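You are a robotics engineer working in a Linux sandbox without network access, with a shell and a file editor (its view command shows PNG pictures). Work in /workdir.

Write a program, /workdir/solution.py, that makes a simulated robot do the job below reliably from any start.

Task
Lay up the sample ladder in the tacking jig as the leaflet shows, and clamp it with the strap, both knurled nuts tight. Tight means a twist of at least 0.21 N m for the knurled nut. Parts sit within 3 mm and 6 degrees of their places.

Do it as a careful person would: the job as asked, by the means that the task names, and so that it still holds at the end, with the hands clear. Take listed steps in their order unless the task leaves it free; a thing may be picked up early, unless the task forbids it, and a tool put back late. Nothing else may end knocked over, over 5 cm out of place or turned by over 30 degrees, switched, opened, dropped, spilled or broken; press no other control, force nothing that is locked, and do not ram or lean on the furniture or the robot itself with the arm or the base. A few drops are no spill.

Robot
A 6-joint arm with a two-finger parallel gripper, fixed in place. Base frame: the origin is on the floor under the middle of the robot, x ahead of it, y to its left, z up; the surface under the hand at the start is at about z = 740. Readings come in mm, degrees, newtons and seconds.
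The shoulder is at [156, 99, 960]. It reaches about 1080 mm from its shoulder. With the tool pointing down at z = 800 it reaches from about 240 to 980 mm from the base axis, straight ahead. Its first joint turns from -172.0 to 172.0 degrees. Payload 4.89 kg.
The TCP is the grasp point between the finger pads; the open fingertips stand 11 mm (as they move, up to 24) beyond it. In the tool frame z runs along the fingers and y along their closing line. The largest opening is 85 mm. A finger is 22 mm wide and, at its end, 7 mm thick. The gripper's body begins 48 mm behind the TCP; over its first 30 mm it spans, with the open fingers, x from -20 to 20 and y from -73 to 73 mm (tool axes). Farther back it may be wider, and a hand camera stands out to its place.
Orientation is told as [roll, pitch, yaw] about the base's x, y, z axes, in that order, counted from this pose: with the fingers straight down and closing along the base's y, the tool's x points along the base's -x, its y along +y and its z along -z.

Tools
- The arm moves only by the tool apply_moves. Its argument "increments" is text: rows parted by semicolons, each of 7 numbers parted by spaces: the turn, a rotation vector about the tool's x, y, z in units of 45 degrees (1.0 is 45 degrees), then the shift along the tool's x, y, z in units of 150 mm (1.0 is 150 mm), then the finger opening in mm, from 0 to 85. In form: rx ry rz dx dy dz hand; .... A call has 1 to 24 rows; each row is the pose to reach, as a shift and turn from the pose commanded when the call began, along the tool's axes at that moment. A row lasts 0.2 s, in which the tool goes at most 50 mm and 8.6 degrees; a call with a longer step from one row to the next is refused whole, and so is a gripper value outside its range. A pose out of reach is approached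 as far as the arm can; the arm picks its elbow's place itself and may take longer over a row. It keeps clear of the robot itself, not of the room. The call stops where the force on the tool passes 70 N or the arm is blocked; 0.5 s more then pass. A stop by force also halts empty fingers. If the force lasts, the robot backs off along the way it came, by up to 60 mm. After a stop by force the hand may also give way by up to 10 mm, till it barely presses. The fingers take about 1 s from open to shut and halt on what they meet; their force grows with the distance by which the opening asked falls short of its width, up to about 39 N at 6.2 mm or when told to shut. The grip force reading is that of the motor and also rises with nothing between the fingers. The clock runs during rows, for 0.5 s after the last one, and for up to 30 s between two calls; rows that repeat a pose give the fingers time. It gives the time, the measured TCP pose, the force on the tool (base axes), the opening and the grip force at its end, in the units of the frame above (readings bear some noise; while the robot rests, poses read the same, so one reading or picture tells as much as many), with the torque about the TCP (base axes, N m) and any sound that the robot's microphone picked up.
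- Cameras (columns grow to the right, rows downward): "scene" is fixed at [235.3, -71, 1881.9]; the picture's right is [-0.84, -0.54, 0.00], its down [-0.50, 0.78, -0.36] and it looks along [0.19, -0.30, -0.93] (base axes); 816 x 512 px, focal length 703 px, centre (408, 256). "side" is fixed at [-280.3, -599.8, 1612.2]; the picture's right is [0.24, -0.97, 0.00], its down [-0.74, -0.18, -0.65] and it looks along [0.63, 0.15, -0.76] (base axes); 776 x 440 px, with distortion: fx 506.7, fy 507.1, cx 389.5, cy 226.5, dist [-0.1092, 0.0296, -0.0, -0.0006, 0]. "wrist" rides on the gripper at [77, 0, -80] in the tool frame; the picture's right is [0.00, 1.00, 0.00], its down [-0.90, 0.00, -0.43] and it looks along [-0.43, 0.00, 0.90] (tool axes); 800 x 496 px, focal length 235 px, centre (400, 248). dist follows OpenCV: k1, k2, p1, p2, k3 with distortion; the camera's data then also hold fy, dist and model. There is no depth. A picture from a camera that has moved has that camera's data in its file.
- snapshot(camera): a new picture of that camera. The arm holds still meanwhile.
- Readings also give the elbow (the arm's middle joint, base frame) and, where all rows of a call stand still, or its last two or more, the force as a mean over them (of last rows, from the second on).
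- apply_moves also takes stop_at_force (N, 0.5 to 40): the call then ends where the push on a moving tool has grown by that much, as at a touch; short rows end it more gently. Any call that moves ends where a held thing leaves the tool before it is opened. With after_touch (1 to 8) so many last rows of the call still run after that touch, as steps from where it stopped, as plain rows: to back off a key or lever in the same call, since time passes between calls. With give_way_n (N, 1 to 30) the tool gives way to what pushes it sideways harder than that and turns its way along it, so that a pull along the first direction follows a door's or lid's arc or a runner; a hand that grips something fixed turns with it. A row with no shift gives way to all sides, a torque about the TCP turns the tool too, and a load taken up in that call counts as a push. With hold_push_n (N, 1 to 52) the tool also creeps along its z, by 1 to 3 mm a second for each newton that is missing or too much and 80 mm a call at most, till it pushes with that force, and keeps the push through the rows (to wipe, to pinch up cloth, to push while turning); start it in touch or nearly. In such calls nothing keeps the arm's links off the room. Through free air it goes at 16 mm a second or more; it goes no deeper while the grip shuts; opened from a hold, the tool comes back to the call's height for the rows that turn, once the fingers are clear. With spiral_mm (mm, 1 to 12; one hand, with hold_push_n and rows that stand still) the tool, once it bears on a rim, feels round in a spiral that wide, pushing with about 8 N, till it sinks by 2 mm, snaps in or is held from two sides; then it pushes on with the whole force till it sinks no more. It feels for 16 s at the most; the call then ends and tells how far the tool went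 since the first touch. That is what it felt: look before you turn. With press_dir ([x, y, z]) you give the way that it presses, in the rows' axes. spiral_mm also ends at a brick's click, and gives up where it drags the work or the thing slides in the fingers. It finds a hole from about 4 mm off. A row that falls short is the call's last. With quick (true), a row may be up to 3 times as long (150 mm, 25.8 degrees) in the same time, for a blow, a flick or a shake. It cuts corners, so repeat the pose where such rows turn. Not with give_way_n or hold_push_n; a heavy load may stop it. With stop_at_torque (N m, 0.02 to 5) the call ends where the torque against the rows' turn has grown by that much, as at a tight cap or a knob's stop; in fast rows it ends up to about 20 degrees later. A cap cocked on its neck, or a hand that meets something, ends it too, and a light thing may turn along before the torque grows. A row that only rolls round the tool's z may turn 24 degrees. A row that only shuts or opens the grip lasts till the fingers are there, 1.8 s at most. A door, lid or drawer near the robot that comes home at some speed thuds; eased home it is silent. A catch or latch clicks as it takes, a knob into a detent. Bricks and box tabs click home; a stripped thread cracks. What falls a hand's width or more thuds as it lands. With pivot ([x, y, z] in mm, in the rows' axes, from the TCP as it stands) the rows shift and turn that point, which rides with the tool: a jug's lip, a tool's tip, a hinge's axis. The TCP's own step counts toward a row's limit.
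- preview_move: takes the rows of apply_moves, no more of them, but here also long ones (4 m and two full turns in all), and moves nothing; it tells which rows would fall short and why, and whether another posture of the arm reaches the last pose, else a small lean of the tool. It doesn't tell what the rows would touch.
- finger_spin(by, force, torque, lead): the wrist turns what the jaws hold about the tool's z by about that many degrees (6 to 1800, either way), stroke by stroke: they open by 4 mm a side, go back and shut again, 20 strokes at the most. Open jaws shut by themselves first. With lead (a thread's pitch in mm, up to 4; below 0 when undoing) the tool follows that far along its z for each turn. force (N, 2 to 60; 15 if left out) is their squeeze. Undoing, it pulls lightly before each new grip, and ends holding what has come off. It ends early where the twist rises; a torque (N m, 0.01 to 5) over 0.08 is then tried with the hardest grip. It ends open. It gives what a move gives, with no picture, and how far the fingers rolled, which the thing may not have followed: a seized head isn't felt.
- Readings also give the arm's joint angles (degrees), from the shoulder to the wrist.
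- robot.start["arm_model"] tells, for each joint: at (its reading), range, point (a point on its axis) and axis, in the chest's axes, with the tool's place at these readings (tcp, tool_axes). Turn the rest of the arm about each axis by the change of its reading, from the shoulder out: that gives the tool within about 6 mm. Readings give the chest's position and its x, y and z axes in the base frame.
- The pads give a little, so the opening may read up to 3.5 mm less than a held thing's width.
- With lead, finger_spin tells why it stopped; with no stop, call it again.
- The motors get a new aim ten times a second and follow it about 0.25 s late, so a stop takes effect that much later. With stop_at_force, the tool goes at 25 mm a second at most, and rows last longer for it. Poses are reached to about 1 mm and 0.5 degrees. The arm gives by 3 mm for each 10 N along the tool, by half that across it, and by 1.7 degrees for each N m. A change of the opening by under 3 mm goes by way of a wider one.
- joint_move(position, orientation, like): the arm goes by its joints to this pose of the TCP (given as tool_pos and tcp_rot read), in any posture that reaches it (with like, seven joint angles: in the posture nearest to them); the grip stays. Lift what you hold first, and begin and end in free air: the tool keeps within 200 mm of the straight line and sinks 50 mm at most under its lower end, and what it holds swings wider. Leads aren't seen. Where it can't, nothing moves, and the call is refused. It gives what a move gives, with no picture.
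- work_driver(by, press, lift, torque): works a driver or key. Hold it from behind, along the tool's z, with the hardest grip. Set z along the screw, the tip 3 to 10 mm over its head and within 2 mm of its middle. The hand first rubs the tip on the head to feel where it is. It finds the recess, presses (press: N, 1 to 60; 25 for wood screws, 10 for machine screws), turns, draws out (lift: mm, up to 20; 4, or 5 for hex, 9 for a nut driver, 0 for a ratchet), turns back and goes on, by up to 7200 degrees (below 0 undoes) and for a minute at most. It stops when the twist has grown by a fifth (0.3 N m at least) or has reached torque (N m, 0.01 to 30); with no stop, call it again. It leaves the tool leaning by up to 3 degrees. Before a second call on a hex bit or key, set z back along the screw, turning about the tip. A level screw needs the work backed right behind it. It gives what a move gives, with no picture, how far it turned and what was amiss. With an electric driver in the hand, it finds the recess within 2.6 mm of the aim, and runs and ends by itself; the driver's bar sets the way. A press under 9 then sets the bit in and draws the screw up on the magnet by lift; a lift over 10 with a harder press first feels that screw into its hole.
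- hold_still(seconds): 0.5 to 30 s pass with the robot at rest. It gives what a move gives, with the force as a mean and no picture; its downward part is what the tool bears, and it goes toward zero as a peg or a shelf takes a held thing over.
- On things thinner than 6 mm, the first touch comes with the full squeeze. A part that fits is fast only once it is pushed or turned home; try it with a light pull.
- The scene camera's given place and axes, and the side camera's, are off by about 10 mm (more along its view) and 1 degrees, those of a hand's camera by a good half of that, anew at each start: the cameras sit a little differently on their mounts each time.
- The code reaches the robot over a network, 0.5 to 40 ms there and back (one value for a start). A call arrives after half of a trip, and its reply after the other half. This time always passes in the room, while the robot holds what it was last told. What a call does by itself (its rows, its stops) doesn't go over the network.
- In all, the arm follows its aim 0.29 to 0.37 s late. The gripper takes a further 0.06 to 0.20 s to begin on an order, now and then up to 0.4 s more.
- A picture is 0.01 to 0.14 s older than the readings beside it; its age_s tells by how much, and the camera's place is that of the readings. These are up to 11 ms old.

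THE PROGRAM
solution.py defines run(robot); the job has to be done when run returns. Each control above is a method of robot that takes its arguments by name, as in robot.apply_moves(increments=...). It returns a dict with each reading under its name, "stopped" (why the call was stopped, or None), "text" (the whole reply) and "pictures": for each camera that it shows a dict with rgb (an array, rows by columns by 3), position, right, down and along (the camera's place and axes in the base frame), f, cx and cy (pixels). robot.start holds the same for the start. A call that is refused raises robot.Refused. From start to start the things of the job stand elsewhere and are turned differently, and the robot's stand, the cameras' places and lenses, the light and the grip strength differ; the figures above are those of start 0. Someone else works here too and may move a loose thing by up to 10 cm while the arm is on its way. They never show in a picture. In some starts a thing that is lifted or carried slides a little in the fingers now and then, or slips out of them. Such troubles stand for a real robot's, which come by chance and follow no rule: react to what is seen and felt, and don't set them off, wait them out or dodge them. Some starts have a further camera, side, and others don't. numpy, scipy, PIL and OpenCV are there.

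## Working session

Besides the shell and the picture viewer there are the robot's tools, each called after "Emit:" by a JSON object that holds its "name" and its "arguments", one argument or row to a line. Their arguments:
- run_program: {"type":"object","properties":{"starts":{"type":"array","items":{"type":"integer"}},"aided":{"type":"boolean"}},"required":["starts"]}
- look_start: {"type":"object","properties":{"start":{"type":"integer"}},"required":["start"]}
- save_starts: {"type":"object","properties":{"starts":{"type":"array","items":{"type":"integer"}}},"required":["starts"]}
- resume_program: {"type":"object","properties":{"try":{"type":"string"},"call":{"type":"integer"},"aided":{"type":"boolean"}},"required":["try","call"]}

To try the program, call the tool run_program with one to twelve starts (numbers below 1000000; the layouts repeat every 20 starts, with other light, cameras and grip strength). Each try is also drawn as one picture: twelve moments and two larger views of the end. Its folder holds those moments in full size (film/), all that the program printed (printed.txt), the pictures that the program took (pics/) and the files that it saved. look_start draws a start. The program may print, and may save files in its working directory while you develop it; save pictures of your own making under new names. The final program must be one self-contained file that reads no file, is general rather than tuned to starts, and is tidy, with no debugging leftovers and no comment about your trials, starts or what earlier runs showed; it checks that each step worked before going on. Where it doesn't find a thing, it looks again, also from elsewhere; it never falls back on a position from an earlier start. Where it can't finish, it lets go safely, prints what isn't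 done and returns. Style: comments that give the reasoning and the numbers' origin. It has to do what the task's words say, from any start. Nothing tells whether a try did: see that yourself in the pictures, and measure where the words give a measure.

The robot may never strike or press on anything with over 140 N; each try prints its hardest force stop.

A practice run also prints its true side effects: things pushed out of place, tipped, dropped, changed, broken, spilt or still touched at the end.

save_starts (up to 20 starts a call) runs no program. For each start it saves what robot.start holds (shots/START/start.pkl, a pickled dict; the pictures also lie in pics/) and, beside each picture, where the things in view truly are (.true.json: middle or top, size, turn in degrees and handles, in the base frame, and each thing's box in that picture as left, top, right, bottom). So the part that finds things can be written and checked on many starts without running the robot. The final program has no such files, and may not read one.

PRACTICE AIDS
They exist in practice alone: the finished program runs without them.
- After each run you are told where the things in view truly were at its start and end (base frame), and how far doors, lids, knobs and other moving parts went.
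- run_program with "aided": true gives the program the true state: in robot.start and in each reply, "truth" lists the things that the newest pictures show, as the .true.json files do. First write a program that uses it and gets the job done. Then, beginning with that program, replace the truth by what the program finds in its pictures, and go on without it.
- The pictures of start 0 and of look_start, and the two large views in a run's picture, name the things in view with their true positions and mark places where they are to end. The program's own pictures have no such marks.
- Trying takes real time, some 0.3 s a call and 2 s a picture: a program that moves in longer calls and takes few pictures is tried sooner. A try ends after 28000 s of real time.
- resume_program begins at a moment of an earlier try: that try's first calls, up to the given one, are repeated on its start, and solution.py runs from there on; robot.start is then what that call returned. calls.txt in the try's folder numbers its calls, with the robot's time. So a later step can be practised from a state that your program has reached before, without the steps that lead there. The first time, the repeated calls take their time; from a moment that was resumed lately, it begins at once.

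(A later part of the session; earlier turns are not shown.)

```bash
cd /workdir && cat src/e_see.py src/f_plan.py
```

```text
# ---------------------------------------------------------- finding the parts

class Scene:
    """What stands on the bench besides the part that is being dealt with."""

    def __init__(self, ground, leaflet, parts):
        self.ground, self.leaflet, self.parts = ground, leaflet, parts
        self.relief = Relief([piece for part in parts for piece in part.pieces], ground)
        self.masks = {}

    def including(self, part):
        return Scene(self.ground, self.leaflet, self.parts + [part])

    def drop(self, part):
        """How far the part is from resting on something."""
        return self.relief.gaps(part.pose(part.kind.skin), 2).min()

    def mask(self, view, kind):
        """1 where the picture can tell nothing about a part of this kind."""
        if (view, kind) not in self.masks:
            hidden = view.behind_hand(3) | view.covered_by(self.leaflet, 3)
            words = set(kind.colour.split())
            alike = [piece for part in self.parts for piece in part.pieces
                     if words & set(part.kind.colour.split()) and (kind, part.kind) != (WASHER, STRAP)]
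            if not words & {"red", "yellow"}:  # the fittings, floor and wall are grey too
                alike += FITTINGS + [PLATE if kind is LEAFLET else LETTERING]
                alike += WOOD * bool(kind.bend)  # and the curved bars' rust is as brown as wood
                hidden |= ~view.covered_by([corners(BENCH_X, BENCH_Y, [0]) * 0.99])
            self.masks[view, kind] = hidden | view.covered_by(alike, 1)
        return np.float32(self.masks[view, kind])


def silhouette(view, pieces):
    """Points on the outline of the pieces, 2.5 pixels apart, and its normals in the picture."""
    points, normals = [np.zeros((0, 3))], [np.zeros((0, 2))]
    for piece in pieces:
        pixels = view.project(piece)
        if view.camera.local(piece)[:, 2].min() < 20 or (abs(pixels / view.centre - 1) > 1.1).any(1).all():
            continue
        order = cv2.convexHull(np.float32(pixels), returnPoints=False)[:, 0]
        order = np.r_[order, order[0]]
        sides = np.diff(pixels[order], axis=0)
        run = np.r_[0, np.cumsum(length(sides))]
        stops = np.arange(1, run[-1], 2.5)
        points.append(np.column_stack([np.interp(stops, run, c) for c in piece[order].T]))
        normals.append(unit(sides[np.searchsorted(run, stops) - 1]) @ [[0, -1], [1, 0]])
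    return np.vstack(points), np.vstack(normals)


def visible_outline(view, part, scene):
    body = [part.pose(piece) for piece in part.kind.body]
    points, normals = silhouette(view, body)
    if not len(points):
        return points, normals
    pixels, mask = view.project(points), scene.mask(view, part.kind)
    sight = view.camera.p - points
    on_the_way = points[:, None] + unit(sight)[:, None] * np.arange(4, 80, 3)[:, None]
    keep = ((sample(np.float32(view.covered_by(body)), pixels + 2 * normals) < 0.5)
            & (sample(mask, pixels + 2.5 * normals, 1) + sample(mask, pixels - normals, 1) == 0)
            & (scene.relief.gaps(on_the_way).min(1) > 0) & (length(sight) < 420))
    if part.kind.is_long:  # where its pieces join there is no edge across it
        lengthwise = unit(view.project(points + part.pose.R[:, 0]) - pixels)
        keep &= (abs((lengthwise * normals).sum(1)) < 0.03 + 250 * part.kind.bend) | part.is_end(points)
    if part.kind.is_long and part.kind.is_round:  # a cut end mirrors the bench when seen face on
        outward = np.sign(part.pose.local(points)[:, :1]) * part.pose.R[:, 0]
        keep &= ~part.is_end(points) | ((unit(sight) * outward).sum(1) < 0.2)
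    if part.kind.bend:  # the dark undersides of these merge with their shadows
        keep &= (view.rays(pixels + normals) - view.rays(pixels))[:, 2] * view.focal > -0.1
    return points[keep], normals[keep]


def find_edges(view, colour, pixels, normals, reach):
    """Along each normal: how far off the colour ends, and how clearly (0 to 1)."""
    offsets = np.arange(-reach - 3, reach + 3.1, 0.5)
    at = pixels[:, None] + offsets[:, None] * normals[:, None]
    drop = ndimage.correlate1d(sample(view.shows(colour), at), np.repeat([0.25, 0, -0.25], [4, 3, 4]))
    # The colour tells which edge is the part's; the steepest slope tells just where it is.
    # It is capped so that the flank of a highlight doesn't win.
    slope = ndimage.gaussian_filter1d(length(np.gradient(sample(np.float32(view.rgb), at), axis=1)), 1)
    strength = slope / (slope + 6) * np.clip(drop, 0, 0.85)
    rows, best = np.arange(len(at)), 6 + (strength / (1 + (offsets / reach) ** 2))[:, 6:-6].argmax(1)
    shift = peak_offset(*(strength[rows, best + i] for i in (-1, 0, 1)))
    return offsets[best] + shift / 2, drop[rows, best]


def fit(part, views, scene, reaches=(6, 4, 2.5), freedom=np.eye(6) * 5):
    """Lays the part's outline on the edges in the pictures.

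    The rows of freedom are the shifts and turns (mm, degrees) by which it may be off.
    Returns its pose, and the share of the outline that is borne out (None if none is in sight).
    """
    kind, total, pose = part.kind, np.zeros(len(freedom)), part.pose
    for reach in reaches:
        slopes, misses, clear, zone = [], [], [], []
        for view in views:
            now = Part(kind, pose)
            points, normals = visible_outline(view, now, scene)
            if len(points):
                pixels = view.project(points)
                miss, drop = find_edges(view, kind.colour, pixels, normals, reach)
                by_shift = np.column_stack([((view.project(points + e) - pixels) * normals).sum(1)
                                            for e in (X, Y, Z)])
                slopes.append(np.c_[by_shift, np.radians(np.cross(points - pose.p, by_shift))] @ freedom.T)
                misses.append(miss)
                clear.append(drop > 0.3)
                along = pose.local(points)[:, 0]
                zone.append(np.sign(along) * (abs(along) > kind.half - 15) * (1 + now.is_end(points)))
        if sum(map(len, misses)) < 12:
            return part.pose, None
        slopes, misses, clear, zone = map(np.concatenate, (slopes, misses, clear, zone))
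        step = np.zeros(len(freedom))
        for scale in np.geomspace(reach, reach / 4, 5):
            weighted = slopes.T * clear / (1 + ((misses - slopes @ step) / scale) ** 2) ** 2
            step = np.linalg.solve(weighted @ slopes + np.eye(len(step)), weighted @ misses - total)
        total += step
        pose = Pose(part.pose.p + total @ freedom[:, :3], turn(total @ freedom[:, 3:]) @ part.pose.R)
    good = clear & (abs(misses - slopes @ step) < 1.5)
    # Bars are told apart by their length, so each end that is in sight has to agree too.
    ends = [clear[zone == end] for end in (-2, -1, 1, 2) if kind.is_long and (zone == end).sum() >= 8]
    return pose, min([good.mean()] + [seen.mean() + 0.25 for seen in ends])


def squared(kind, pose):
    """The pose with a round part's arbitrary spin, and tilts within the noise, taken out."""
    along = pose.R @ kind.axis
    if kind is WASHER and along[2] < 0:
        along = -along
    if abs(along[2]) > np.cos(np.radians(12 if kind is WASHER else 8)):
        along = Z * np.sign(along[2])
    elif abs(along[2]) * kind.half < 1.3:
        along = unit(along * [1, 1, 0])
    level = unit(np.cross(Z, along)) if abs(along[2]) < 1 else Y
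    if not kind.spins:  # the way a curved bar bulges counts
        own = unit(np.cross(np.cross(along, pose.R[:, 1]), along))
        level = level * np.sign(level @ own) if abs(level @ own) > np.cos(np.radians(12)) else own
    R = axes_from(along, level)
    R = R if kind.axis is Z else R @ turn(-Y * 90)
    return Pose(pose.p + (pose.R - R) @ kind.core.mean(0), R)


def measure(part, views, scene):
    """Like fit, and uses that parts mostly stand upright or lie level, on top of what bears them."""
    kind = part.kind
    pose, agreement = fit(part, views, scene, (8, 6, 4, 2.5))
    if not kind.is_long and agreement is not None:
        standing = Part(kind, Pose(pose.p, turn(-90 * Y * (kind is PIN))))
        standing = fit(standing, views, scene, (8, 6, 4, 2.5), np.eye(6)[:3] * 5)
        if (standing[1] or 0) > agreement - 0.08:
            pose, agreement = standing
            if kind is NUT and FLOORS.gaps(pose.p) < 7.9:  # its middle is 10 mm high, or 5.8 if upside down
                pose = pose * Pose(R=turn(180 * X))
    if (agreement or 0) < 0.4:
        return pose, agreement
    pose = squared(kind, pose)
    if kind is not PIN:
        gap = FLOORS.gaps(pose(kind.skin), -3).min()
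        if -5 < gap < 2:
            settled = Part(kind, pose.shifted(-gap * Z))
            pose = fit(settled, views, scene, (3, 2.5), np.eye(6)[[0, 1, 5]] * 2)[0]
    return pose, agreement


class Volume:
    """For each spot over a patch of the bench: how many pictures see it, and in a kind's colour."""

    PITCH = np.array([2.0, 2, 4])

    def __init__(self, kind, views, scene, x_range, y_range, top):
        self.kind, self.relief, self.corner = kind, scene.relief, np.array([x_range[0], y_range[0], 0])
        columns, rows, levels = (([x_range[1], y_range[1], top] - self.corner) // self.PITCH + 1).astype(int)
        self.votes = np.zeros((levels, rows, columns, 2), np.float32)
        for view in views:
            seeing = 1 - scene.mask(view, kind)
            seeing *= view.covered_by([view.camera.p * [1, 1, 0] + circle(1.6 * view.camera.p[2], 0)])
            image = np.dstack([seeing * view.shows(kind.colour), seeing])
            lens = np.c_[np.eye(3, 2) * view.focal, [*view.centre, 1]] @ view.camera.R.T
            for level, votes in enumerate(self.votes):
                origin = self.corner + level * self.PITCH * Z - view.camera.p
                plane = lens @ np.column_stack([self.PITCH * X, self.PITCH * Y, origin])
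                ahead = plane[2, 0] * np.arange(columns) + plane[2, 1] * np.arange(rows)[:, None] > -plane[2, 2]
                warped = cv2.warpPerspective(image, plane, (columns, rows),
                                             flags=cv2.INTER_LINEAR | cv2.WARP_INVERSE_MAP)
                cv2.accumulate(warped, votes, np.uint8(ahead))

    def share(self, points):
        """The share of the sightings of these points (the last axis but one) that show the colour."""
        index = np.round((points - self.corner) / self.PITCH).astype(int)
        votes = self.votes.reshape(-1, 2)[np.ravel_multi_index(index.T[::-1], self.votes.shape[:3], "clip").T]
        weight = np.minimum(votes[..., 1], 2) / 2  # it takes two pictures to tell a spot's height
        shares = votes[..., 0] / np.maximum(votes[..., 1], 2)
        return (weight * shares).mean(-1) / (0.85 * weight.mean(-1) + 0.15)

    def score(self, p, R):
        core, halo = (p[:, None] + points @ R.transpose(0, 2, 1) for points in (self.kind.core, self.kind.halo))
        # Parts neither sink into the bench nor float; a pin's core is 14 mm over its tip.
        astray = np.maximum(-core[..., 2].min(1), self.relief.gaps(core, 4).min(1) - 16)
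        return self.share(core) - 0.7 * self.share(halo) - 0.03 * np.maximum(astray, 0)

    def climb(self, p, R, steps, random):
        """The poses, each improved by random steps in its own axes; the best first."""
        scores = self.score(p, R)
        for scale in np.geomspace(1, 0.15, 70):
            six = random.normal(size=(len(p), 6)) * (random.random((len(p), 6)) < 0.4) * steps * scale
            new_p = p + (R @ six[:, :3, None])[..., 0]
            new_R = R @ Rotation.from_rotvec(six[:, 3:], degrees=True).as_matrix()
            new_scores = self.score(new_p, new_R)
            better = new_scores > scores
            p[better], R[better], scores[better] = new_p[better], new_R[better], new_scores[better]
        return [(scores[i], Pose(p[i], R[i])) for i in np.argsort(-scores)]

    def guesses(self, random):
        """Likely poses: the part is laid through random pairs of spots of its colour."""
        kind = self.kind
        coloured = self.votes[..., 0] > 0.7 * np.maximum(self.votes[..., 1], 2)
        spots = np.argwhere(coloured)[:, ::-1] * self.PITCH + self.corner
        if len(spots) < 8:
            return []
        a, b = spots[random.integers(len(spots), size=(2, 300000))]
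        apart = length(a - b)
        fitting = (apart > 0.9 * kind.half) & (apart < 2 * kind.half)
        a, b, apart = a[fitting], b[fitting], apart[fitting]
        joined = self.share(a[:, None] + np.linspace(0.1, 0.9, 7)[:, None] * (b - a)[:, None]) > 0.5
        if not joined.any():
            return []
        pick = random.choice(np.flatnonzero(joined), 8000)
        way = unit(b - a)[pick]
        p = (a + b)[pick] / 2 + way * ((kind.half - apart[pick] / 2) * random.uniform(-1, 1, len(pick)))[:, None]
        rolls = random.choice([0.01, 1 if kind in (NUT, THICK, THIN) else 0.1], (len(p), 1))
        up = Z + rolls * random.normal(size=p.shape)
        across = unit(np.cross(up, way))
        R = np.stack([way, across, np.cross(way, across)], -1)
        p += across * -kind.core[:, 1].mean()
        # Only the best few of each neighbourhood go on, so that one part can't crowd out another.
        order = np.argsort(-self.score(p, R))
        cells = np.c_[p[order, :2] // 12, order % 3]
        order = order[np.sort(np.unique(cells, axis=0, return_index=True)[1])[:250]]
        sway = np.degrees(4 / kind.half)
        return self.climb(p[order], R[order], [3 + kind.half / 12, 3, 4, 15, sway, sway], random)


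def seen_as(colour, points, views, hidden):
    """How much the points show the colour, in the pictures where hidden(view) leaves them free."""
    sightings = []
    for view in views:
        pixels = view.project(points[length(points - view.camera.p) < 380])
        if len(pixels):
            sightings += list(sample(view.shows(colour), pixels)[sample(hidden(view), pixels, 1) < 0.3])
    return sum(sightings) / (len(sightings) + len(points) / 2)


def point_pin(pose, views, scene):
    """The pin's pose with its steel tip at the right end."""
    def hidden(view):
        return scene.mask(view, SHORT) + cv2.dilate(view.shows("red"), np.ones((7, 7)))

    def evidence(way):
        tip = way(corners((-26, -24, -22), (-2, 0, 2), (-2, 2)))
        # Under the body the tip doesn't show, but it lifts the body off what it stands on.
        room_below = ramp(FLOORS.gaps(tip, -3).min(), -4, 0)
        return seen_as("steel", tip, views, hidden) + 0.6 * max(0, way.R[2, 0]) ** 3 * (2 * room_below - 1)

    return max(pose, pose * flat(0, 0, 0, 180), key=evidence)


def has_yellow_ends(part, views, scene):
    ends = [part.pose(np.outer(part.kind.half - np.arange(4, 16, 2), side * X)) for side in (-1, 1)]
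    return all(seen_as("yellow", end, views, lambda view: scene.mask(view, NUT)) > 0.2 for end in ends)


def search(kind, wanted, views, scene, x_range, y_range, random):
    """Up to the wanted number of parts of a kind, besides those that the scene holds."""
    tried, candidates, found = [], [], []
    for score, guess in Volume(kind, views, scene, x_range, y_range, 84).guesses(random):
        part = Part(kind, guess)
        rivals = [other for other in tried if part.overlaps(other)]
        if score < 0.35 or len(tried) > 3 * wanted + 8:
            break
        if len(rivals) > 3 or any(part.offset(other.pose) < 7 for other in rivals):
            continue
        if any(agreement > 0.85 and part.overlaps(other) for _, agreement, other in candidates):
            continue
        tried.append(part)
        pose, agreement = measure(part, views, scene)
        dbg('  cand', kind.name, score, guess.p, pose.p, agreement)
        if (agreement or 0) > 0.55 and (kind is not LONG or has_yellow_ends(Part(kind, pose), views, scene)):
            candidates.append((score, agreement, Part(kind, pose)))
    for _, _, part in sorted(candidates, key=lambda candidate: -sum(candidate[:2])):
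        if len(found) < wanted and not any(map(part.overlaps, scene.parts)):
            if kind is PIN:
                part.pose = point_pin(part.pose, views, scene)
            if scene.drop(part) < 6 and (fit(part, views, scene, [2.5])[1] or 0) > 0.5:
                found.append(part)
                scene = scene.including(part)
    return found


def find_leaflet(views, scene, random):
    volume = Volume(LEAFLET, views, scene, BENCH_X, (100, BENCH_Y[1]), 0)
    p = random.uniform([-380, 130, 0], [380, 400, 0], (8000, 3))
    R = Rotation.from_euler("z", random.uniform(-45, 45, (len(p), 1)), degrees=True).as_matrix()
    best = np.argsort(-volume.score(p, R))[:60]
    score, pose = volume.climb(p[best], R[best], [20, 8, 0, 0, 0, 3], random)[0]
    if score < 0.6:
        return None
    return Part(LEAFLET, fit(Part(LEAFLET, pose), views, scene, (8, 5, 3), np.eye(6)[[0, 1, 5]] * 5)[0])


# ------------------------------------------------------------------- planning

class Grasp:
    """hold: the tool's pose in the part's frame. A makeshift grasp only serves to move a part aside."""

    def __init__(self, hold, width, cost, makeshift, family):
        self.hold, self.width, self.cost, self.makeshift, self.family = hold, width, cost, makeshift, family


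@functools.cache
def grasps(kind):
    """All the ways to hold a kind of part."""
    # Where the part's middle line meets the pad: to the side of its middle, behind its tip; the cost.
    # The deeper a part sits, the farther it can slide before it is lost.
    spots = [(0, 15.5, 0), (0, 8, 0.6), (0, 6, 0.9), (0, 4.5, 1.4), (0, 3, 2.4), (0, 2, 4)]
    corner_spots = [(side * x, back, cost) for side in (-1, 1) for x, back, cost in ((6.5, 4.5, 3), (8.5, 2.5, 6))]
    twists, slants = range(0, 360, 15), (0, -10, 10, -20, 20, -30, 30)
    stations = [side * s for s in (0, 8, 16, 25, 40, 60, 85, 110, 135, 160) for side in (-1, 1) if s < kind.half - 5][1:]
    if kind is PIN:
        spots, slants, stations = spots + corner_spots, (90, 75, 55, 45, 35, 20, 0, -20, -45, -90), (3, -5, 11)
    elif kind is NUT:
        spots, slants, stations = spots + corner_spots, (0, 20, 45, 90, 135, 160, 180), (0,)
    elif kind is WASHER:
        spots, slants, stations = [(0, 6, 0), (0, 3.2, 0.4), (0, 1.2, 1), (0, 0.4, 3)], (0, 15, 30, 60, 90), (0,)
    elif kind is STRAP:
        spots, twists = [(0, 15.5, 0), (0, 8, 0.5), (0, 3.5, 1), (0, 1, 2)], (0,)
    ways = []
    for twist, slant, station, side in itertools.product(twists, slants, stations, (0, 180)):
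        R = turn(kind.axis * twist) @ turn(Y * slant) @ DOWN @ turn(Z * side)
        askew = kind is not PIN and (abs(slant) > 15 or abs(station) > 45 or not kind.spins and twist % 180 > 0)
        ways.append((kind.spine(station) * Pose(R=R), kind.width, abs(station - stations[0]) / 14, askew,
                     (slant, station, side, 0 if kind.spins else twist)))
        if kind is PIN and slant == 0 and station == -5:  # end to end, for a pin that lies along an edge
            ways.append((Pose(X * station, R @ turn(Z * 90)), 46.5, 3, True, (side,)))
    return [Grasp(at * Pose([-x, 0, back - fingertip(width)]), width, cost + extra, makeshift, (family, x, back))
            for at, width, cost, makeshift, family in ways for x, back, extra in spots]


# The gripper's body with the wrist's flange, and the hand camera with its bracket.
HOUSING = skin([drum(46, -80, -200, 12), corners((40, 102), (-28, 28), (-68, -120))], 12)


@functools.cache
def finger_skin(width, gap):
    """Points of the space that the pads sweep as they close, and of the rest of the hand."""
    opening = min(85, width + 2 * gap)
    tip = fingertip(width)
    pads = [corners((-11, 11), (side * width / 2, side * (opening / 2 + 7.5)), (tip - 20, tip)) for side in (-1, 1)]
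    rest = skin(hand_pieces(opening), 7)
    return skin(pads, 2.5), rest[rest[:, 2] < tip - 16]


class Plan:
    def __init__(self, grasp, opening, target, release, cost):
        self.grasp, self.opening, self.target, self.release, self.cost = grasp, opening, target, release, cost


class Planner:
    """Chooses grasps and ways that keep the hand clear of what a scene holds."""

    # Room to spare at each side of the part, room round the pads, and the cost of making do with it.
    ROOMS = ((9, 5, 0), (6, 3, 0.4), (4, 2, 1.5), (2.5, 1, 4), (1.6, 0, 9))

    def __init__(self, arm, scene):
        self.arm, self.scene, self.relief = arm, scene, scene.relief
        self.room_to_take = functools.cache(lambda pose, grasp: self.room(pose * grasp.hold, grasp.width, self.ROOMS))

    @staticmethod
    def awkwardness(R):
        """Cost of tool axes: least with the fingers down and the camera on the robot's side."""
        lean = np.degrees(np.arccos(np.clip(-R[..., 2, 2], -1, 1)))
        return np.where(lean < 57, lean / 10 + 6 * abs(R[..., 2, 1]) + 0.3 * (1 + R[..., 1, 0]) ** 2, np.inf)

    def body_gap(self, tool):
        wrist = self.relief.gaps(self.arm.posture(tool)[3], 66).min() - 70  # its housings are 120 mm across
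        return min(wrist, self.relief.gaps(tool(HOUSING), 8).min() - 5)

    def room(self, tool, width, rooms):
        """(opening, cost) for the fingers at this pose, or None if the hand has no room there."""
        if not all(self.arm.reaches(tool.shifted(Z * up)) for up in (0, 90)) or self.body_gap(tool) < 0:
            return None
        for gap, margin, cost in rooms:
            pads, rest = finger_skin(width, gap)
            if self.relief.gaps(tool(pads), margin).min() > 0.6 and self.relief.gaps(tool(rest), 3).min() > 1.5:
                return width + 2 * gap, cost
        return None

    def options(self, part, makeshift):
        """The grasps with what they cost before room is counted, the cheapest first."""
        choice = [grasp for grasp in grasps(part.kind) if makeshift or not grasp.makeshift]
        costs = self.awkwardness(part.pose.R @ [grasp.hold.R for grasp in choice]) + [g.cost for g in choice]
        return [(costs[i], choice[i]) for i in np.argsort(costs) if costs[i] < np.inf]

    def delivery(self, grasp, targets, let_go_early):
        """The best of the (pose, cost) targets for this grasp, as (cost, pose, opening)."""
        best = (np.inf, None, None)
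        costs = self.awkwardness([pose.R for pose, _ in targets] @ grasp.hold.R) + [cost for _, cost in targets]
        for i in np.argsort(costs)[:30]:
            if costs[i] >= best[0]:
                break
            room = self.room((targets[i][0] * grasp.hold).shifted(Z * let_go_early), grasp.width, self.ROOMS[1:4])
            if room and costs[i] + room[1] - 0.4 < best[0]:
                best = (costs[i] + room[1] - 0.4, targets[i][0], room[0])
        return best

    def transfer(self, part, targets, makeshift=False):
        """The best plan to take the part to one of the (pose, cost) targets, or None."""
        kind, best, deliveries = part.kind, None, {}
        spins = [turn(kind.axis * degrees) for degrees in range(0, 360 if kind.spins else 1, 15)]
        targets = [(pose * Pose(R=flip @ spin), cost) for pose, cost in targets for flip in kind.flips for spin in spins]
        least = min(cost for _, cost in targets)
        for cost, grasp in self.options(part, makeshift):
            limit = best.cost if best else np.inf
            if cost + least >= limit:
                break
            if makeshift and not self.room_to_take(part.pose, grasp):
                continue
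            if grasp.family not in deliveries:
                # A washer that is on its stud may slide down the last 5 mm by itself.
                deliveries[grasp.family] = self.delivery(grasp, targets, 5 if kind is WASHER else 0)
            extra, target, release = deliveries[grasp.family]
            room = cost + extra < limit and self.room_to_take(part.pose, grasp)
            if room and cost + extra + room[1] < limit:
                best = Plan(grasp, room[0], target, release, cost + extra + room[1])
        return best

    def resting_places(self, part, R):
        """Free, level places for the part with axes R (turned any way), as (pose, cost), the best first."""
        kind, places = part.kind, []
        spots = lattice((-540, 540), (-180, 420), 0, 12).reshape(-1, 3)
        outline = kind.skin[::len(kind.skin) // 80 + 1]
        for yaw in range(0, 360, 30 if kind.is_long else 45):
            turned = turn(Z * yaw) @ R
            points = spots[:, None] + outline @ turned.T * [1, 1, 0]
            height = -self.relief.gaps(points, 16 if kind.is_long else 30).min(1)
            bears = -FLOORS.gaps(spots[:, None] + kind.core @ turned.T * [1, 1, 0], -6) == height[:, None]
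            good = np.all([bears[:, side * kind.core[:, 0] > 0.3 * kind.half].any(1) for side in (-1, 1)], 0)
            good &= (height == 0) | (height == 18) & (kind.half > 150)  # on the bench or across its battens
            to_edge = np.minimum(BENCH_X[1] - abs(points[..., 0]), points[..., 1] - BENCH_Y[0]).min(1)
            good &= to_edge > 20
            costs = (length(spots[:, :2] - part.pose.p[:2]) / 100 + ramp(to_edge, 120, 20) * (5 if kind.spins else 1)
                     + angle(turned @ kind.axis, part.pose.R @ kind.axis) / 90)
            places += [(Pose(spots[i] + Z * (height[i] - (kind.skin @ R[2]).min()), turned), costs[i])
                       for i in np.flatnonzero(good)]
        return sorted(places, key=lambda place: place[1])

    def route(self, start, goal, shy):
        """Corners of a way round the leaflet; if shy, also round the jig, the rack and the bench's edges."""
        nodes = np.vstack([start, goal, lattice((-560, 560), (-160, 400), 0, 80).reshape(-1, 3)]) * [1, 1, 0]
        legs = nodes[None] - nodes[:, None]
        points = nodes[:, None, None] + legs[:, :, None] * np.linspace(0, 1, 30)[:, None]
        price = 1 + 10.0 * (self.scene.ground.gaps(points, 66) < -90)
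        if shy:
            price += 6 * (self.scene.ground.gaps(points, 30) < -20)
            price += 4 * ((abs(points[..., 0]) > 530) | (points[..., 1] < -130))
        before = dijkstra(price.mean(-1) * length(legs) + 25, indices=1, return_predecessors=True)[1]
        way = [0]
        while way[-1] != 1:
            way.append(before[way[-1]])
        return nodes[way]

    def safe_height(self, tool, load, clearance):
        """The lowest height of the tool that leaves clearance under the hand and its load."""
        fingers = finger_skin(5 * round(self.arm.width / 5), 2)
        gap = self.relief.gaps(tool(np.vstack([fingers[0][::5], fingers[1], *load])), 12).min()
        return tool.p[2] - min(gap - clearance, self.body_gap(tool) - 5)

    def way(self, goal, step, clearance, load=(), shy=False):
        """Poses from the tool's place up, across at a safe height, and to over the goal."""
        start = self.arm.aim
        corners_of_way = self.route(start.p, goal.p, shy)
        run = np.r_[0, np.cumsum(length(np.diff(corners_of_way, axis=0)))]
        poses = [start] + self.arm.line(start, goal, step / 2, step / 11 if step > 40 else 3, run[-1])
        for pose, at in zip(poses[1:], np.linspace(0, run[-1], len(poses))[1:]):
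            pose.p[:2] = [np.interp(at, run, c) for c in corners_of_way.T[:2]]
        heights = [self.safe_height(pose, load, clearance) for pose in poses]
        heights = ndimage.maximum_filter1d(heights, 5)
        heights = np.minimum(np.maximum.accumulate(heights), np.maximum.accumulate(heights[::-1])[::-1])
        poses = [pose.at_height(max(z, pose.p[2])) for pose, z in zip(poses, heights)]
        return [self.arm.within_reach(pose) for pose in poses[:-1:2] + poses[-1:]]
```

```bash
cd /workdir && cat src/g_job.py src/dev_wrap.py; cat ed.py
```

```text
# -------------------------------------------------------------------- the job

SEARCH_ORDER = (PIN, NUT, STRAP, THICK, THIN, LONG, SHORT, WASHER)  # the plainest to see come first
IN_PLACE = 2.8  # mm; the task allows 3
PITCH = 1.25  # of the studs' M8 thread
TORQUE = 0.33  # N m; the task asks for 0.21, and the reading is good to some 0.03


class Lookout:
    """Keeps the map of the bench up to date, and moves the hand safely over it."""

    def __init__(self, robot):
        self.robot, self.arm = robot, Arm(robot)
        self.mount, self.tint = MOUNT, (0, 0)
        self.ground, self.leaflet = Relief(WOOD + FITTINGS + WALL + [PLATE]), []
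        self.parts = []
        self.random = np.random.default_rng(0)

    def scene(self, without=None):
        return Scene(self.ground, self.leaflet, [part for part in self.parts if part is not without])

    def picture(self):
        view = View(self.robot.snapshot(camera="wrist")["pictures"]["wrist"], self.arm)
        view.bench_tint = self.tint
        return view.place(self.arm.base, self.mount)

    def pictures(self, poses):
        """A picture from each of the tool poses, or from as near to it as is safe."""
        planner, views = Planner(self.arm, self.scene()), []
        for pose in poses:
            way = planner.way(self.arm.within_reach(pose), 44, 25)
            if self.arm.opening < 85:  # the fingers open only when they are up
                self.arm.go(way.pop(0))
                self.arm.opening = 85
                way += way[-1:] * max(0, 5 - len(way))
            self.arm.go(*way, way[-1])  # the repeated pose lets the arm come to rest
            views.append(self.picture())
        return views

    def find_jig(self):
        """Finds the teal plate, and makes it the work frame."""
        arm = self.arm
        guess = teal_patch(View(self.robot.start["pictures"]["scene"]), 752)
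        spots = [guess[0]] if guess else []
        spots += [(turn(Z * (heading(arm.pose.p) + swing)) @ (600 * X))[:2] for swing in (0, 35, -35, 70, -70)]
        arm.go(arm.aim.at_height(1060))  # 320 mm over the bench clears the leaflet
        for _ in range(12):
            if not spots:
                break
            spot = spots.pop(0)
            arm.go(arm.within_reach(hand(*spot, 1060, heading(spot))))
            patch = teal_patch(self.picture(), 752)
            if patch and np.allclose(patch[1], np.ptp(PLATE, axis=0)[1::-1], rtol=0.13):
                middle, _, yaw = patch
                yaw += 180 * (abs(wrap(yaw + 90 - heading(middle))) > 90)
                return arm.reframe(flat(*middle, 740, yaw).inverse())
            if patch and length(patch[0] - spot) > 30:
                spots.insert(0, patch[0])
        raise GiveUp("the jig was not found")

    def calibrate(self, views, searches):
        base, self.mount, doubt = calibrate(views, self.arm.base, self.mount, searches)
        self.arm.reframe(base)
        dbg('calibrated', doubt, base.inverse().p, heading(base.R[0]), self.mount.p)
        return doubt

    def get_to_know_bench(self):
        """Calibrates the hand camera on the jig's rings, then finds the leaflet and the parts."""
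        self.find_jig()
        self.arm.go(hand(0, 0, 320, 90))
        views = self.pictures([hand(0, 50, 170, 90)])
        self.calibrate(views, (20, 6))
        # Different yaws show the camera's offset across the tool, leans its offset along it.
        for up in (0, 25, -20):
            views += self.pictures([hand(x, y, z + up, yaw, lean) for x, y, z, yaw, lean in (
                (170, 20, 110, 90, 0), (90, 0, 130, 180, 0), (-150, 0, 130, 180, 0), (0, 60, 150, 90, -25),
                (0, -20, 150, 90, 20), (150, 0, 130, 0, 0), (-90, 0, 130, 0, 0), (-170, 20, 110, 90, 0))])
            if self.calibrate(views, (30, 10, 4, 2)) < 0.4:
                break
        else:
            raise GiveUp("the jig's place could not be measured")
        self.tint = bench_tint(views)
        for view in views:
            view.bench_tint = self.tint
        views += self.pictures(self.overview(0)[:12])
        leaflet = find_leaflet(views, self.scene(), self.random)
        if leaflet:
            dbg('leaflet', leaflet.pose.p, heading(leaflet.pose.R[:, 0]))
            self.leaflet = leaflet.pieces
            self.ground = Relief([leaflet.pose(piece) for piece in LEAFLET_STEPS], self.ground)
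        self.update(views + self.pictures(self.overview(0)[12:] if leaflet else []), BENCH_X, BENCH_Y)

    def overview(self, scatter):
        """Poses that see each spot of the bench from several sides; the first twelve stay clear of its back."""
        spots = [(-270, -10), (-450, -100), (-470, 170), (-270, 150), (-90, 170), (-90, -90), (90, -60), (280, -120),
                 (450, -40), (340, 40), (90, 160), (270, 170),
                 (480, 180), (520, 370), (340, 340), (-440, 340)]
        return [hand(*(spot + self.random.uniform(-scatter, scatter, 2)), 160, 90) for spot in spots]

    def missing(self, kind):
        return sum(k is kind for k, _ in PLACES) - sum(part.kind is kind for part in self.parts)

    def confirm(self, part, views):
        """Measures a part anew. If the pictures show that it isn't there, it is struck off the map."""
        pose, agreement = measure(part, views, self.scene(part))
        dbg('confirm', part.kind.name, part.pose.p, pose.p, turn_vector(pose.R @ part.pose.R.T), agreement)
        if agreement is None:
            return False
        if agreement > 0.5:
            part.pose = pose
        else:
            self.parts.remove(part)
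        return agreement > 0.5

    def update(self, views, x_range, y_range):
        """Brings the map of a patch of the bench into line with these pictures."""
        low, high = np.transpose([x_range, y_range])
        for part in list(self.parts):
            if (part.pose.p[:2] > low).all() and (part.pose.p[:2] < high).all():
                pose, agreement = fit(part, views, self.scene(part), (4, 2.5), np.eye(6)[:3] * 0.15)
                if agreement is not None and (agreement < 0.5 or part.offset(pose) > 2):
                    dbg('gone', part.kind.name, part.pose.p, pose.p, agreement)
                    self.parts.remove(part)
        for _ in range(2):  # a part that lies on another is only believed once that is known
            count = len(self.parts)
            for kind in filter(self.missing, SEARCH_ORDER):
                found = search(kind, self.missing(kind), views, self.scene(), x_range, y_range, self.random)
                self.parts += found
                dbg('found', kind.name, [part.pose.p for part in found], 'missing', self.missing(kind))
            if len(self.parts) == count:
                break

    def look_round(self, spot, reach):
        """Looks at what lies within reach mm of a spot, from five sides."""
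        first = self.random.uniform(0, 360)
        poses = [hand(*(spot + turn(Z * (first + 72 * i)) @ X * 0.4 * reach + 50 * Y)[:2], 135, 90) for i in range(5)]
        ranges = (np.clip([c - reach, c + reach], *limits) for c, limits in zip(spot, (BENCH_X, BENCH_Y)))
        self.update(self.pictures(poses), *ranges)

    def look_everywhere(self):
        self.update(self.pictures(self.overview(35)), BENCH_X, BENCH_Y)

    def close_views(self, part, yaw):
        """Pictures from both sides of a part; of a long one, from over each end."""
        ahead, side = turn(Z * yaw).T[:2]
        if part.kind.half > 100:
            ends = [part.pose(part.kind.spine(s * part.kind.half).p) for s in (-1, 1)]
            ends.sort(key=lambda end: length(end - self.arm.pose.p))
            spots = [ends[0] - 50 * side, ends[0] + 50 * side, ends[1] + 50 * side, ends[1] - 50 * side]
            spots = [spot + 65 * ahead for spot in spots]
        else:
            spots = [part.pose.p + 45 * ahead + s * 55 * side for s in (-1, 1)]
            spots.sort(key=lambda spot: length(spot - self.arm.pose.p))
        return self.pictures([hand(*spot + 65 * Z, yaw) for spot in spots])


class Job(Lookout):
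    def __init__(self, robot):
        super().__init__(robot)
        self.held = None  # the part in the hand
        self.hold = None  # the tool's pose in its frame
        self.tight = False

    def occupant(self, place):
        kind, pose = place
        for part in self.parts:
            # A nut has its place once it is on the thread; clamp() runs it down.
            rise = np.clip(part.pose.p[2] - pose.p[2], -3, 4) * (kind is NUT)
            if part.kind is kind and part.offset(pose.shifted(rise * Z)) < IN_PLACE:
                return part
        return None

    def loose(self):
        laid = [self.occupant(place) for place in PLACES]
        return [part for part in self.parts if part not in laid]

    def lying_on(self, part, above):
        """The loose parts that reach over a part's footprint, at least so far above its middle."""
        core = part.pose(part.kind.core)
        found = []
        for other in self.loose():
            apart = other.pose(other.kind.skin)[:, None] - core
            near = length(apart[..., :2]) < (part.kind.width / 2 if part.kind.is_long else 4)
            if other is not part and (near & (apart[..., 2] > above)).any():
                found.append(other)
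        return found

    # ---- picking up

    def pick(self, part, plan, views):
        """Takes the part as planned. A last picture from just over it shows whether it still lies there."""
        arm, scene = self.arm, self.scene(part)
        planner = Planner(arm, self.scene())
        goal = part.pose * plan.grasp.hold
        arm.opening = plan.opening
        way = planner.way(goal.shifted(30 * Z), 44, 14)
        arm.go(*way, *way[-1:] * max(1, 6 - len(way)))
        view = self.picture()
        pose, agreement = fit(part, [view], scene, (6, 4, 2.5), np.diag([2, 2, 0.05, 0.05, 0.05, 1.0]))
        dbg('last look', pose.p - part.pose.p, agreement)
        if agreement is not None and (agreement < 0.4 or length(pose.p - part.pose.p) > 3):
            raise Setback(f"the {part.kind.name} has moved")
        arm.settle(way[-1])
        near = goal.shifted(Z * (part.pose(part.kind.skin)[:, 2].max() - goal(Z * 24)[2] + 6))
        if near.p[2] < arm.aim.p[2] - 15 and arm.move(near, step=12, stop_at_force=10):
            raise Setback("the hand met something on the way down")
        on_flat = part.kind is WASHER and planner.relief.gaps(goal(corners([0], (-15, 15), [24]))).min() < 2.5
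        met = arm.touch(goal.shifted(-3 * Z * on_flat), 3 if on_flat else 7, step=2 if on_flat else 5)
        if met and arm.pose.p[2] > goal.p[2] + 2:
            raise Setback("the fingers came down on something")
        if met:
            arm.go(arm.aim.shifted(0.5 * Z))
        arm.fingers(0)
        dbg('gripped', arm.width, (goal.inverse() * arm.pose).p, turn_vector(goal.R.T @ arm.pose.R))
        if not -4 < arm.width - plan.grasp.width < 3.5:
            arm.fingers(plan.opening)
            raise Setback(f"the fingers did not close on the {part.kind.name}")
        # The pads centre and square the part; only the misses along them remain.
        miss = goal.inverse() * arm.pose
        self.held, self.hold = part, plan.grasp.hold * Pose(miss.p * [1, 0, 1], turn(turn_vector(miss.R) * Y))
        self.parts.remove(part)
        arm.go(arm.aim.shifted(12 * Z), step=6)

    def in_hand(self):
        self.held.pose = self.arm.pose * self.hold.inverse()
        return self.held

    def carry(self, target):
        """Takes the held part to over the target: low and slowly, so that it falls softly if it slips."""
        kind, goal = self.held.kind, target * self.hold
        load = [self.hold.local(kind.skin)]
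        way = Planner(self.arm, self.scene()).way(goal, 22, 18, load, shy=not kind.is_long)
        self.arm.go(*way, step=24)
        self.arm.settle(way[-1])

    def check_hold(self):
        """Measures how far a small part has slid down between the pads, and swung about the closing line."""
        view, part, scene = self.picture(), self.in_hand(), self.scene()
        along, closing, _ = self.arm.pose.R.T
        freedom = np.array([[*3 * Z, 0, 0, 0], [*0.2 * along, 0, 0, 0], [*0.3 * closing, 0, 0, 0],
                            [0, 0, 0, *closing * (1 if part.kind is PIN else 0.1)]])
        best = None, 0.45
        for slide in range(0, 17, 4):
            pose, agreement = fit(Part(part.kind, part.pose.shifted(-slide * Z)), [view], scene, freedom=freedom)
            if (agreement or 0) > best[1] + 0.05:
                best = pose, agreement
            dbg('  in hand', slide, (pose.p - part.pose.p) @ self.arm.pose.R, turn_vector(pose.R @ part.pose.R.T) @ self.arm.pose.R, agreement)
        if best[0] and part.offset(best[0]) > 2.5:  # less than that is within the picture's error
            self.hold = best[0].inverse() * self.arm.pose

    # ---- putting down

    def lower(self, target, force, shift=(0, 0, 0)):
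        """Lowers the held part onto the target till it touches; returns how high over it that was."""
        arm, goal = self.arm, (target * self.hold).shifted(shift)
        arm.settle(goal.at_height(arm.aim.p[2]))
        dbg('over', arm.pose.p - goal.p, turn_vector(arm.pose.R @ goal.R.T))
        arm.touch(goal.shifted(-4 * Z), force, step=2.5)
        dbg('lowered', self.in_hand().pose.p - target.p, arm.reply['ft_force'], arm.reply['moment'], arm.width)
        return self.in_hand().pose.p[2] - target.p[2]

    def plug_in(self, target):
        """Puts the held pin into its bush, or the washer or nut onto its stud."""
        arm, kind = self.arm, self.held.kind
        # A nut is home on the thread's start, a washer where the fingertips meet the strap.
        # A miss leaves a pin or a washer 11 mm high, and a nut 7.
        home = {PIN: 4.5, WASHER: 7, NUT: 6.2}[kind]
        for spiral in (4, 6):
            self.check_hold()
            if self.lower(target, 3) < home:
                return
            arm.press_down(8, spiral)
            dbg('spiral', self.in_hand().pose.p - target.p, arm.reply['stopped'])
            if self.in_hand().pose.p[2] - target.p[2] < home and arm.width > 3:
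                return
            arm.go(arm.aim.shifted(16 * Z), step=5)
        raise Setback(f"the {kind.name} did not go into its place")

    def lay_in(self, target):
        """Lays the held bar between its stops, or the strap over its studs.

        If it touches early it has caught on something, or has slid in the fingers. It is
        tried a little to either side and left where it went deepest; pictures then tell.
        """
        heights = {}
        for shift in (0, 1.7, -1.7):
            heights[shift] = self.lower(target, 2.5, shift * target.R[:, 0])
            if heights[shift] < max(3.5, heights[0] - 5):
                return
            self.arm.go(self.arm.aim.shifted(5 * Z), step=5)
        self.lower(target, 2.5, min(heights, key=lambda shift: heights[shift] + abs(shift)) * target.R[:, 0])

    def let_go(self, opening):
        part = self.in_hand()
        self.arm.fingers(opening)
        self.held = None
        self.parts.append(part)
        self.arm.go(self.arm.aim.shifted(-self.arm.aim.R[:, 2] * 22), step=11)

    def put_aside(self, target, opening):
        self.carry(target)
        self.lower(target, 2.5)
        self.let_go(opening)

    def plan_aside(self, part, place, planner):
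        """A plan to lay the part on a free spot; its cost includes taking it on from there to its place."""
        kind = part.kind
        # A nut that is upside down is turned over in two steps, by way of its rim.
        for R in [np.eye(3)] + [turn(Y * 90)] * (kind is NUT):
            tried = []
            for pose, cost in planner.resting_places(part, R):
                if any(Part(kind, pose).offset(other) < 40 for other in tried):
                    continue
                tried.append(pose)
                plan = planner.transfer(part, [(pose, cost)], makeshift=True)
                onward = plan and place and R[2, 2] and planner.transfer(Part(kind, pose), [(place, 0)])
                if onward or plan and not (place and R[2, 2] > 0.5):
                    plan.cost += onward.cost if onward else 0
                    return plan
                if len(tried) > 12:
                    break
        return None

    def plan_for(self, part, place):
        """(plan, whether it ends at the place); without a place, the part is only to be moved aside."""
        planner = Planner(self.arm, self.scene(part))
        plan = place and planner.transfer(part, [(place, 0)])
        direct = True
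        if not plan or plan.cost > 7:
            aside = self.plan_aside(part, place, planner)
            if aside and not (plan and plan.cost < aside.cost + 2):
                plan, direct = aside, False
        if not plan:
            raise Setback(f"there is no room to grip the {part.kind.name}")
        dbg('plan', part.kind.name, part.pose.p, direct, plan.cost, plan.grasp.family, plan.opening, plan.release, plan.target.p,
            [(round(yaw_of(P * plan.grasp.hold)), round(angle((P * plan.grasp.hold).R[:, 2], -Z))) for P in (part.pose, plan.target)])
        return plan, direct

    def move_part(self, part, place):
        """Looks at a part closely, takes it to the place or aside, and looks how it lies there."""
        plan, _ = self.plan_for(part, place)
        views = self.close_views(part, yaw_of(part.pose * plan.grasp.hold))
        if not self.confirm(part, views):
            raise Setback(f"the {part.kind.name} is not where it was")
        if part not in self.loose():
            return
        plan, direct = self.plan_for(part, place)
        self.pick(part, plan, views)
        if direct:
            self.carry(plan.target)
            (self.lay_in if part.kind.is_long else self.plug_in)(plan.target)
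            if part.kind is NUT:
                self.start_nut()
            self.let_go(plan.release)
            part.pose = plan.target.at_height(part.pose.p[2]) if part.kind is NUT else plan.target
        else:
            self.put_aside(plan.target, plan.release)
        if not self.confirm(part, self.close_views(part, yaw_of(plan.target * plan.grasp.hold))):
            raise Setback(f"the {part.kind.name} did not stay where it was put")

    def start_nut(self):
        """Two turns put the nut safely on the thread, still well above the washer."""
        reply = self.arm.spin(by=720, lead=PITCH, torque=TORQUE, force=15)
        dbg('spun', reply.get('fingers rolled'), reply['stopped'], self.arm.pose.p)

    def free_hand(self):
        """Lays a held part on the nearest free spot, and lifts the hand clear."""
        arm = self.arm
        if self.held and arm.width > 3:
            part = self.in_hand()
            try:
                arm.go(arm.aim.shifted(10 * Z), step=5)
                for pose, _ in Planner(arm, self.scene()).resting_places(part, part.pose.R):
                    if Planner(arm, self.scene()).room((pose * self.hold).shifted(3 * Z), part.kind.width, Planner.ROOMS[:1]):
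                        self.put_aside(pose, arm.width + 10)
                        break
            except Setback as trouble:
                dbg('while freeing', trouble)
            if self.held and arm.width > 3:
                arm.move(arm.aim.at_height(10), step=4, stop_at_force=3)
                arm.fingers(arm.width + 10)
        self.held = None
        arm.move(arm.within_reach(arm.aim.at_height(max(arm.aim.p[2], 115))), step=15)

    def fill(self, place):
        """Gets a part into one place of the jig, coping with what goes wrong on the way."""
        kind, pose = place
        self.spot = pose.p
        choice = [part for part in self.loose() if part.kind is kind]
        if not choice:
            return self.look_everywhere()
        part = min(choice, key=lambda part: length(part.pose.p - pose.p) + 1000 * part.failures)
        obstacles = self.lying_on(part, 3) + [o for o in self.lying_on(Part(kind, pose), -9) if o is not part]
        part, pose = (obstacles[0], None) if obstacles else (part, pose)
        try:
            self.move_part(part, pose)
        except Setback as trouble:
            print(f"Setback with a {part.kind.name}: {trouble}")
            part.failures += 1
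            if self.held:
                self.in_hand()
            self.free_hand()
            self.look_round(part.pose.p, 170 + part.kind.half)

    def lay_up(self):
        """Always works on the first place, in the leaflet's order, that is not filled."""
        attempts = collections.Counter()
        while empty := [place for place in PLACES if not self.occupant(place)]:
            attempts[empty[0]] += 1
            if attempts[empty[0]] > 10:
                raise GiveUp(f"no {empty[0][0].name} could be brought to its place")
            dbg('==== place', PLACES.index(empty[0]), empty[0][0].name, 'attempt', attempts[empty[0]], 't', self.arm.reply['time_s'])
            self.fill(empty[0])

    def clamp(self):
        """Runs both nuts down by turns, as one alone would lever the strap's other end up."""
        arm, firm = self.arm, 0
        for place in itertools.islice(itertools.cycle(PLACES[:-3:-1]), 30):
            nut, seat = self.occupant(place), place[1]
            arm.opening = 44
            over = hand(*seat.p[:2], 115, 90)
            arm.go(*Planner(arm, self.scene()).way(over, 44, 10), over)
            nut.pose, agreement = fit(Part(NUT, seat.at_height(nut.pose.p[2])), [self.picture()], self.scene(nut),
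                                      (8, 4, 2.5), np.eye(6)[2:3] * 3)
            gap = nut.pose.p[2] - seat.p[2]
            arm.settle(over)
            arm.go(over.at_height(nut.pose.p[2] + fingertip(NUT.width) - 5), step=12)
            reply = arm.spin(by=max(150, (gap - 1) / PITCH * 360), lead=PITCH, torque=TORQUE, force=15)
            dbg('nut', seat.p[0], gap, agreement, reply.get('fingers rolled'), reply['stopped'], arm.pose.p, arm.width)
            firm = firm + 1 if "torque asked" in (reply["stopped"] or "") else 0
            arm.go(arm.aim.at_height(115), step=15)
            if firm == 3:  # the first is tried again after the second
                self.tight = True
                return


def run(robot):
    job = Job(robot)
    job.get_to_know_bench()
    job.lay_up()
    job.clamp()
    job.pictures([hand(0, 40, 170, 90)])


# ---- development wrapper (not part of the final program)
import pickle as _pk, time as _tm, traceback as _tb, builtins as _bi
class _Rec:
    def __init__(s, robot):
        s._r = robot; s.start = robot.start; s.Refused = robot.Refused; s.n = 0
        s.f = open('rec.pkl', 'wb'); s.put('start', {}, robot.start)
    def put(s, name, kw, r):
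        r = dict(r); r['pictures'] = {k: {a: b for a, b in c.items() if a != 'rgb'} for k, c in r.get('pictures', {}).items()}
        _pk.dump((name, kw, r), s.f); s.f.flush()
    def __getattr__(s, name):
        def f(**kw):
            s.n += 1
            try: r = getattr(s._r, name)(**kw)
            except s.Refused as e:
                s.put(name, kw, {'refused': str(e)}); raise
            s.put(name, kw, r); return r
        return f
_run = run
_REC = None; _LOG = None
def dbg(*a):
    global _LOG
    if _LOG is None: _LOG = open('log.txt', 'w')
    with np.printoptions(suppress=True, precision=1, linewidth=200):
        _bi.print(_REC.n if _REC else 0, *[round(float(x), 2) if isinstance(x, (float, np.floating)) else x for x in a], file=_LOG, flush=True)
def print(*a):
    dbg('PRINT', *a); _bi.print(*a)
def run(robot):
    global _REC
    _REC = _Rec(robot); t = _tm.time(); c = _tm.process_time()
    try: _run(_REC)
    except Exception:
        dbg(_tb.format_exc()); raise
    finally: dbg('real', _tm.time() - t, 'cpu', _tm.process_time() - c)
def rep(f,*pairs):
    p='/workdir/src/'+f; s=open(p).read()
    for a,b in zip(pairs[::2],pairs[1::2]):
        assert s.count(a)==1,(f,s.count(a),a)
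        s=s.replace(a,b)
    open(p,'w').write(s)
def between(f,a,b,new):
    """Replaces from the start of a up to the start of b."""
    p='/workdir/src/'+f; s=open(p).read()
    assert s.count(a)==1,(f,s.count(a),a)
    i=s.index(a); j=s.index(b,i+1) if b else len(s)
    open(p,'w').write(s[:i]+new+s[j:])
```

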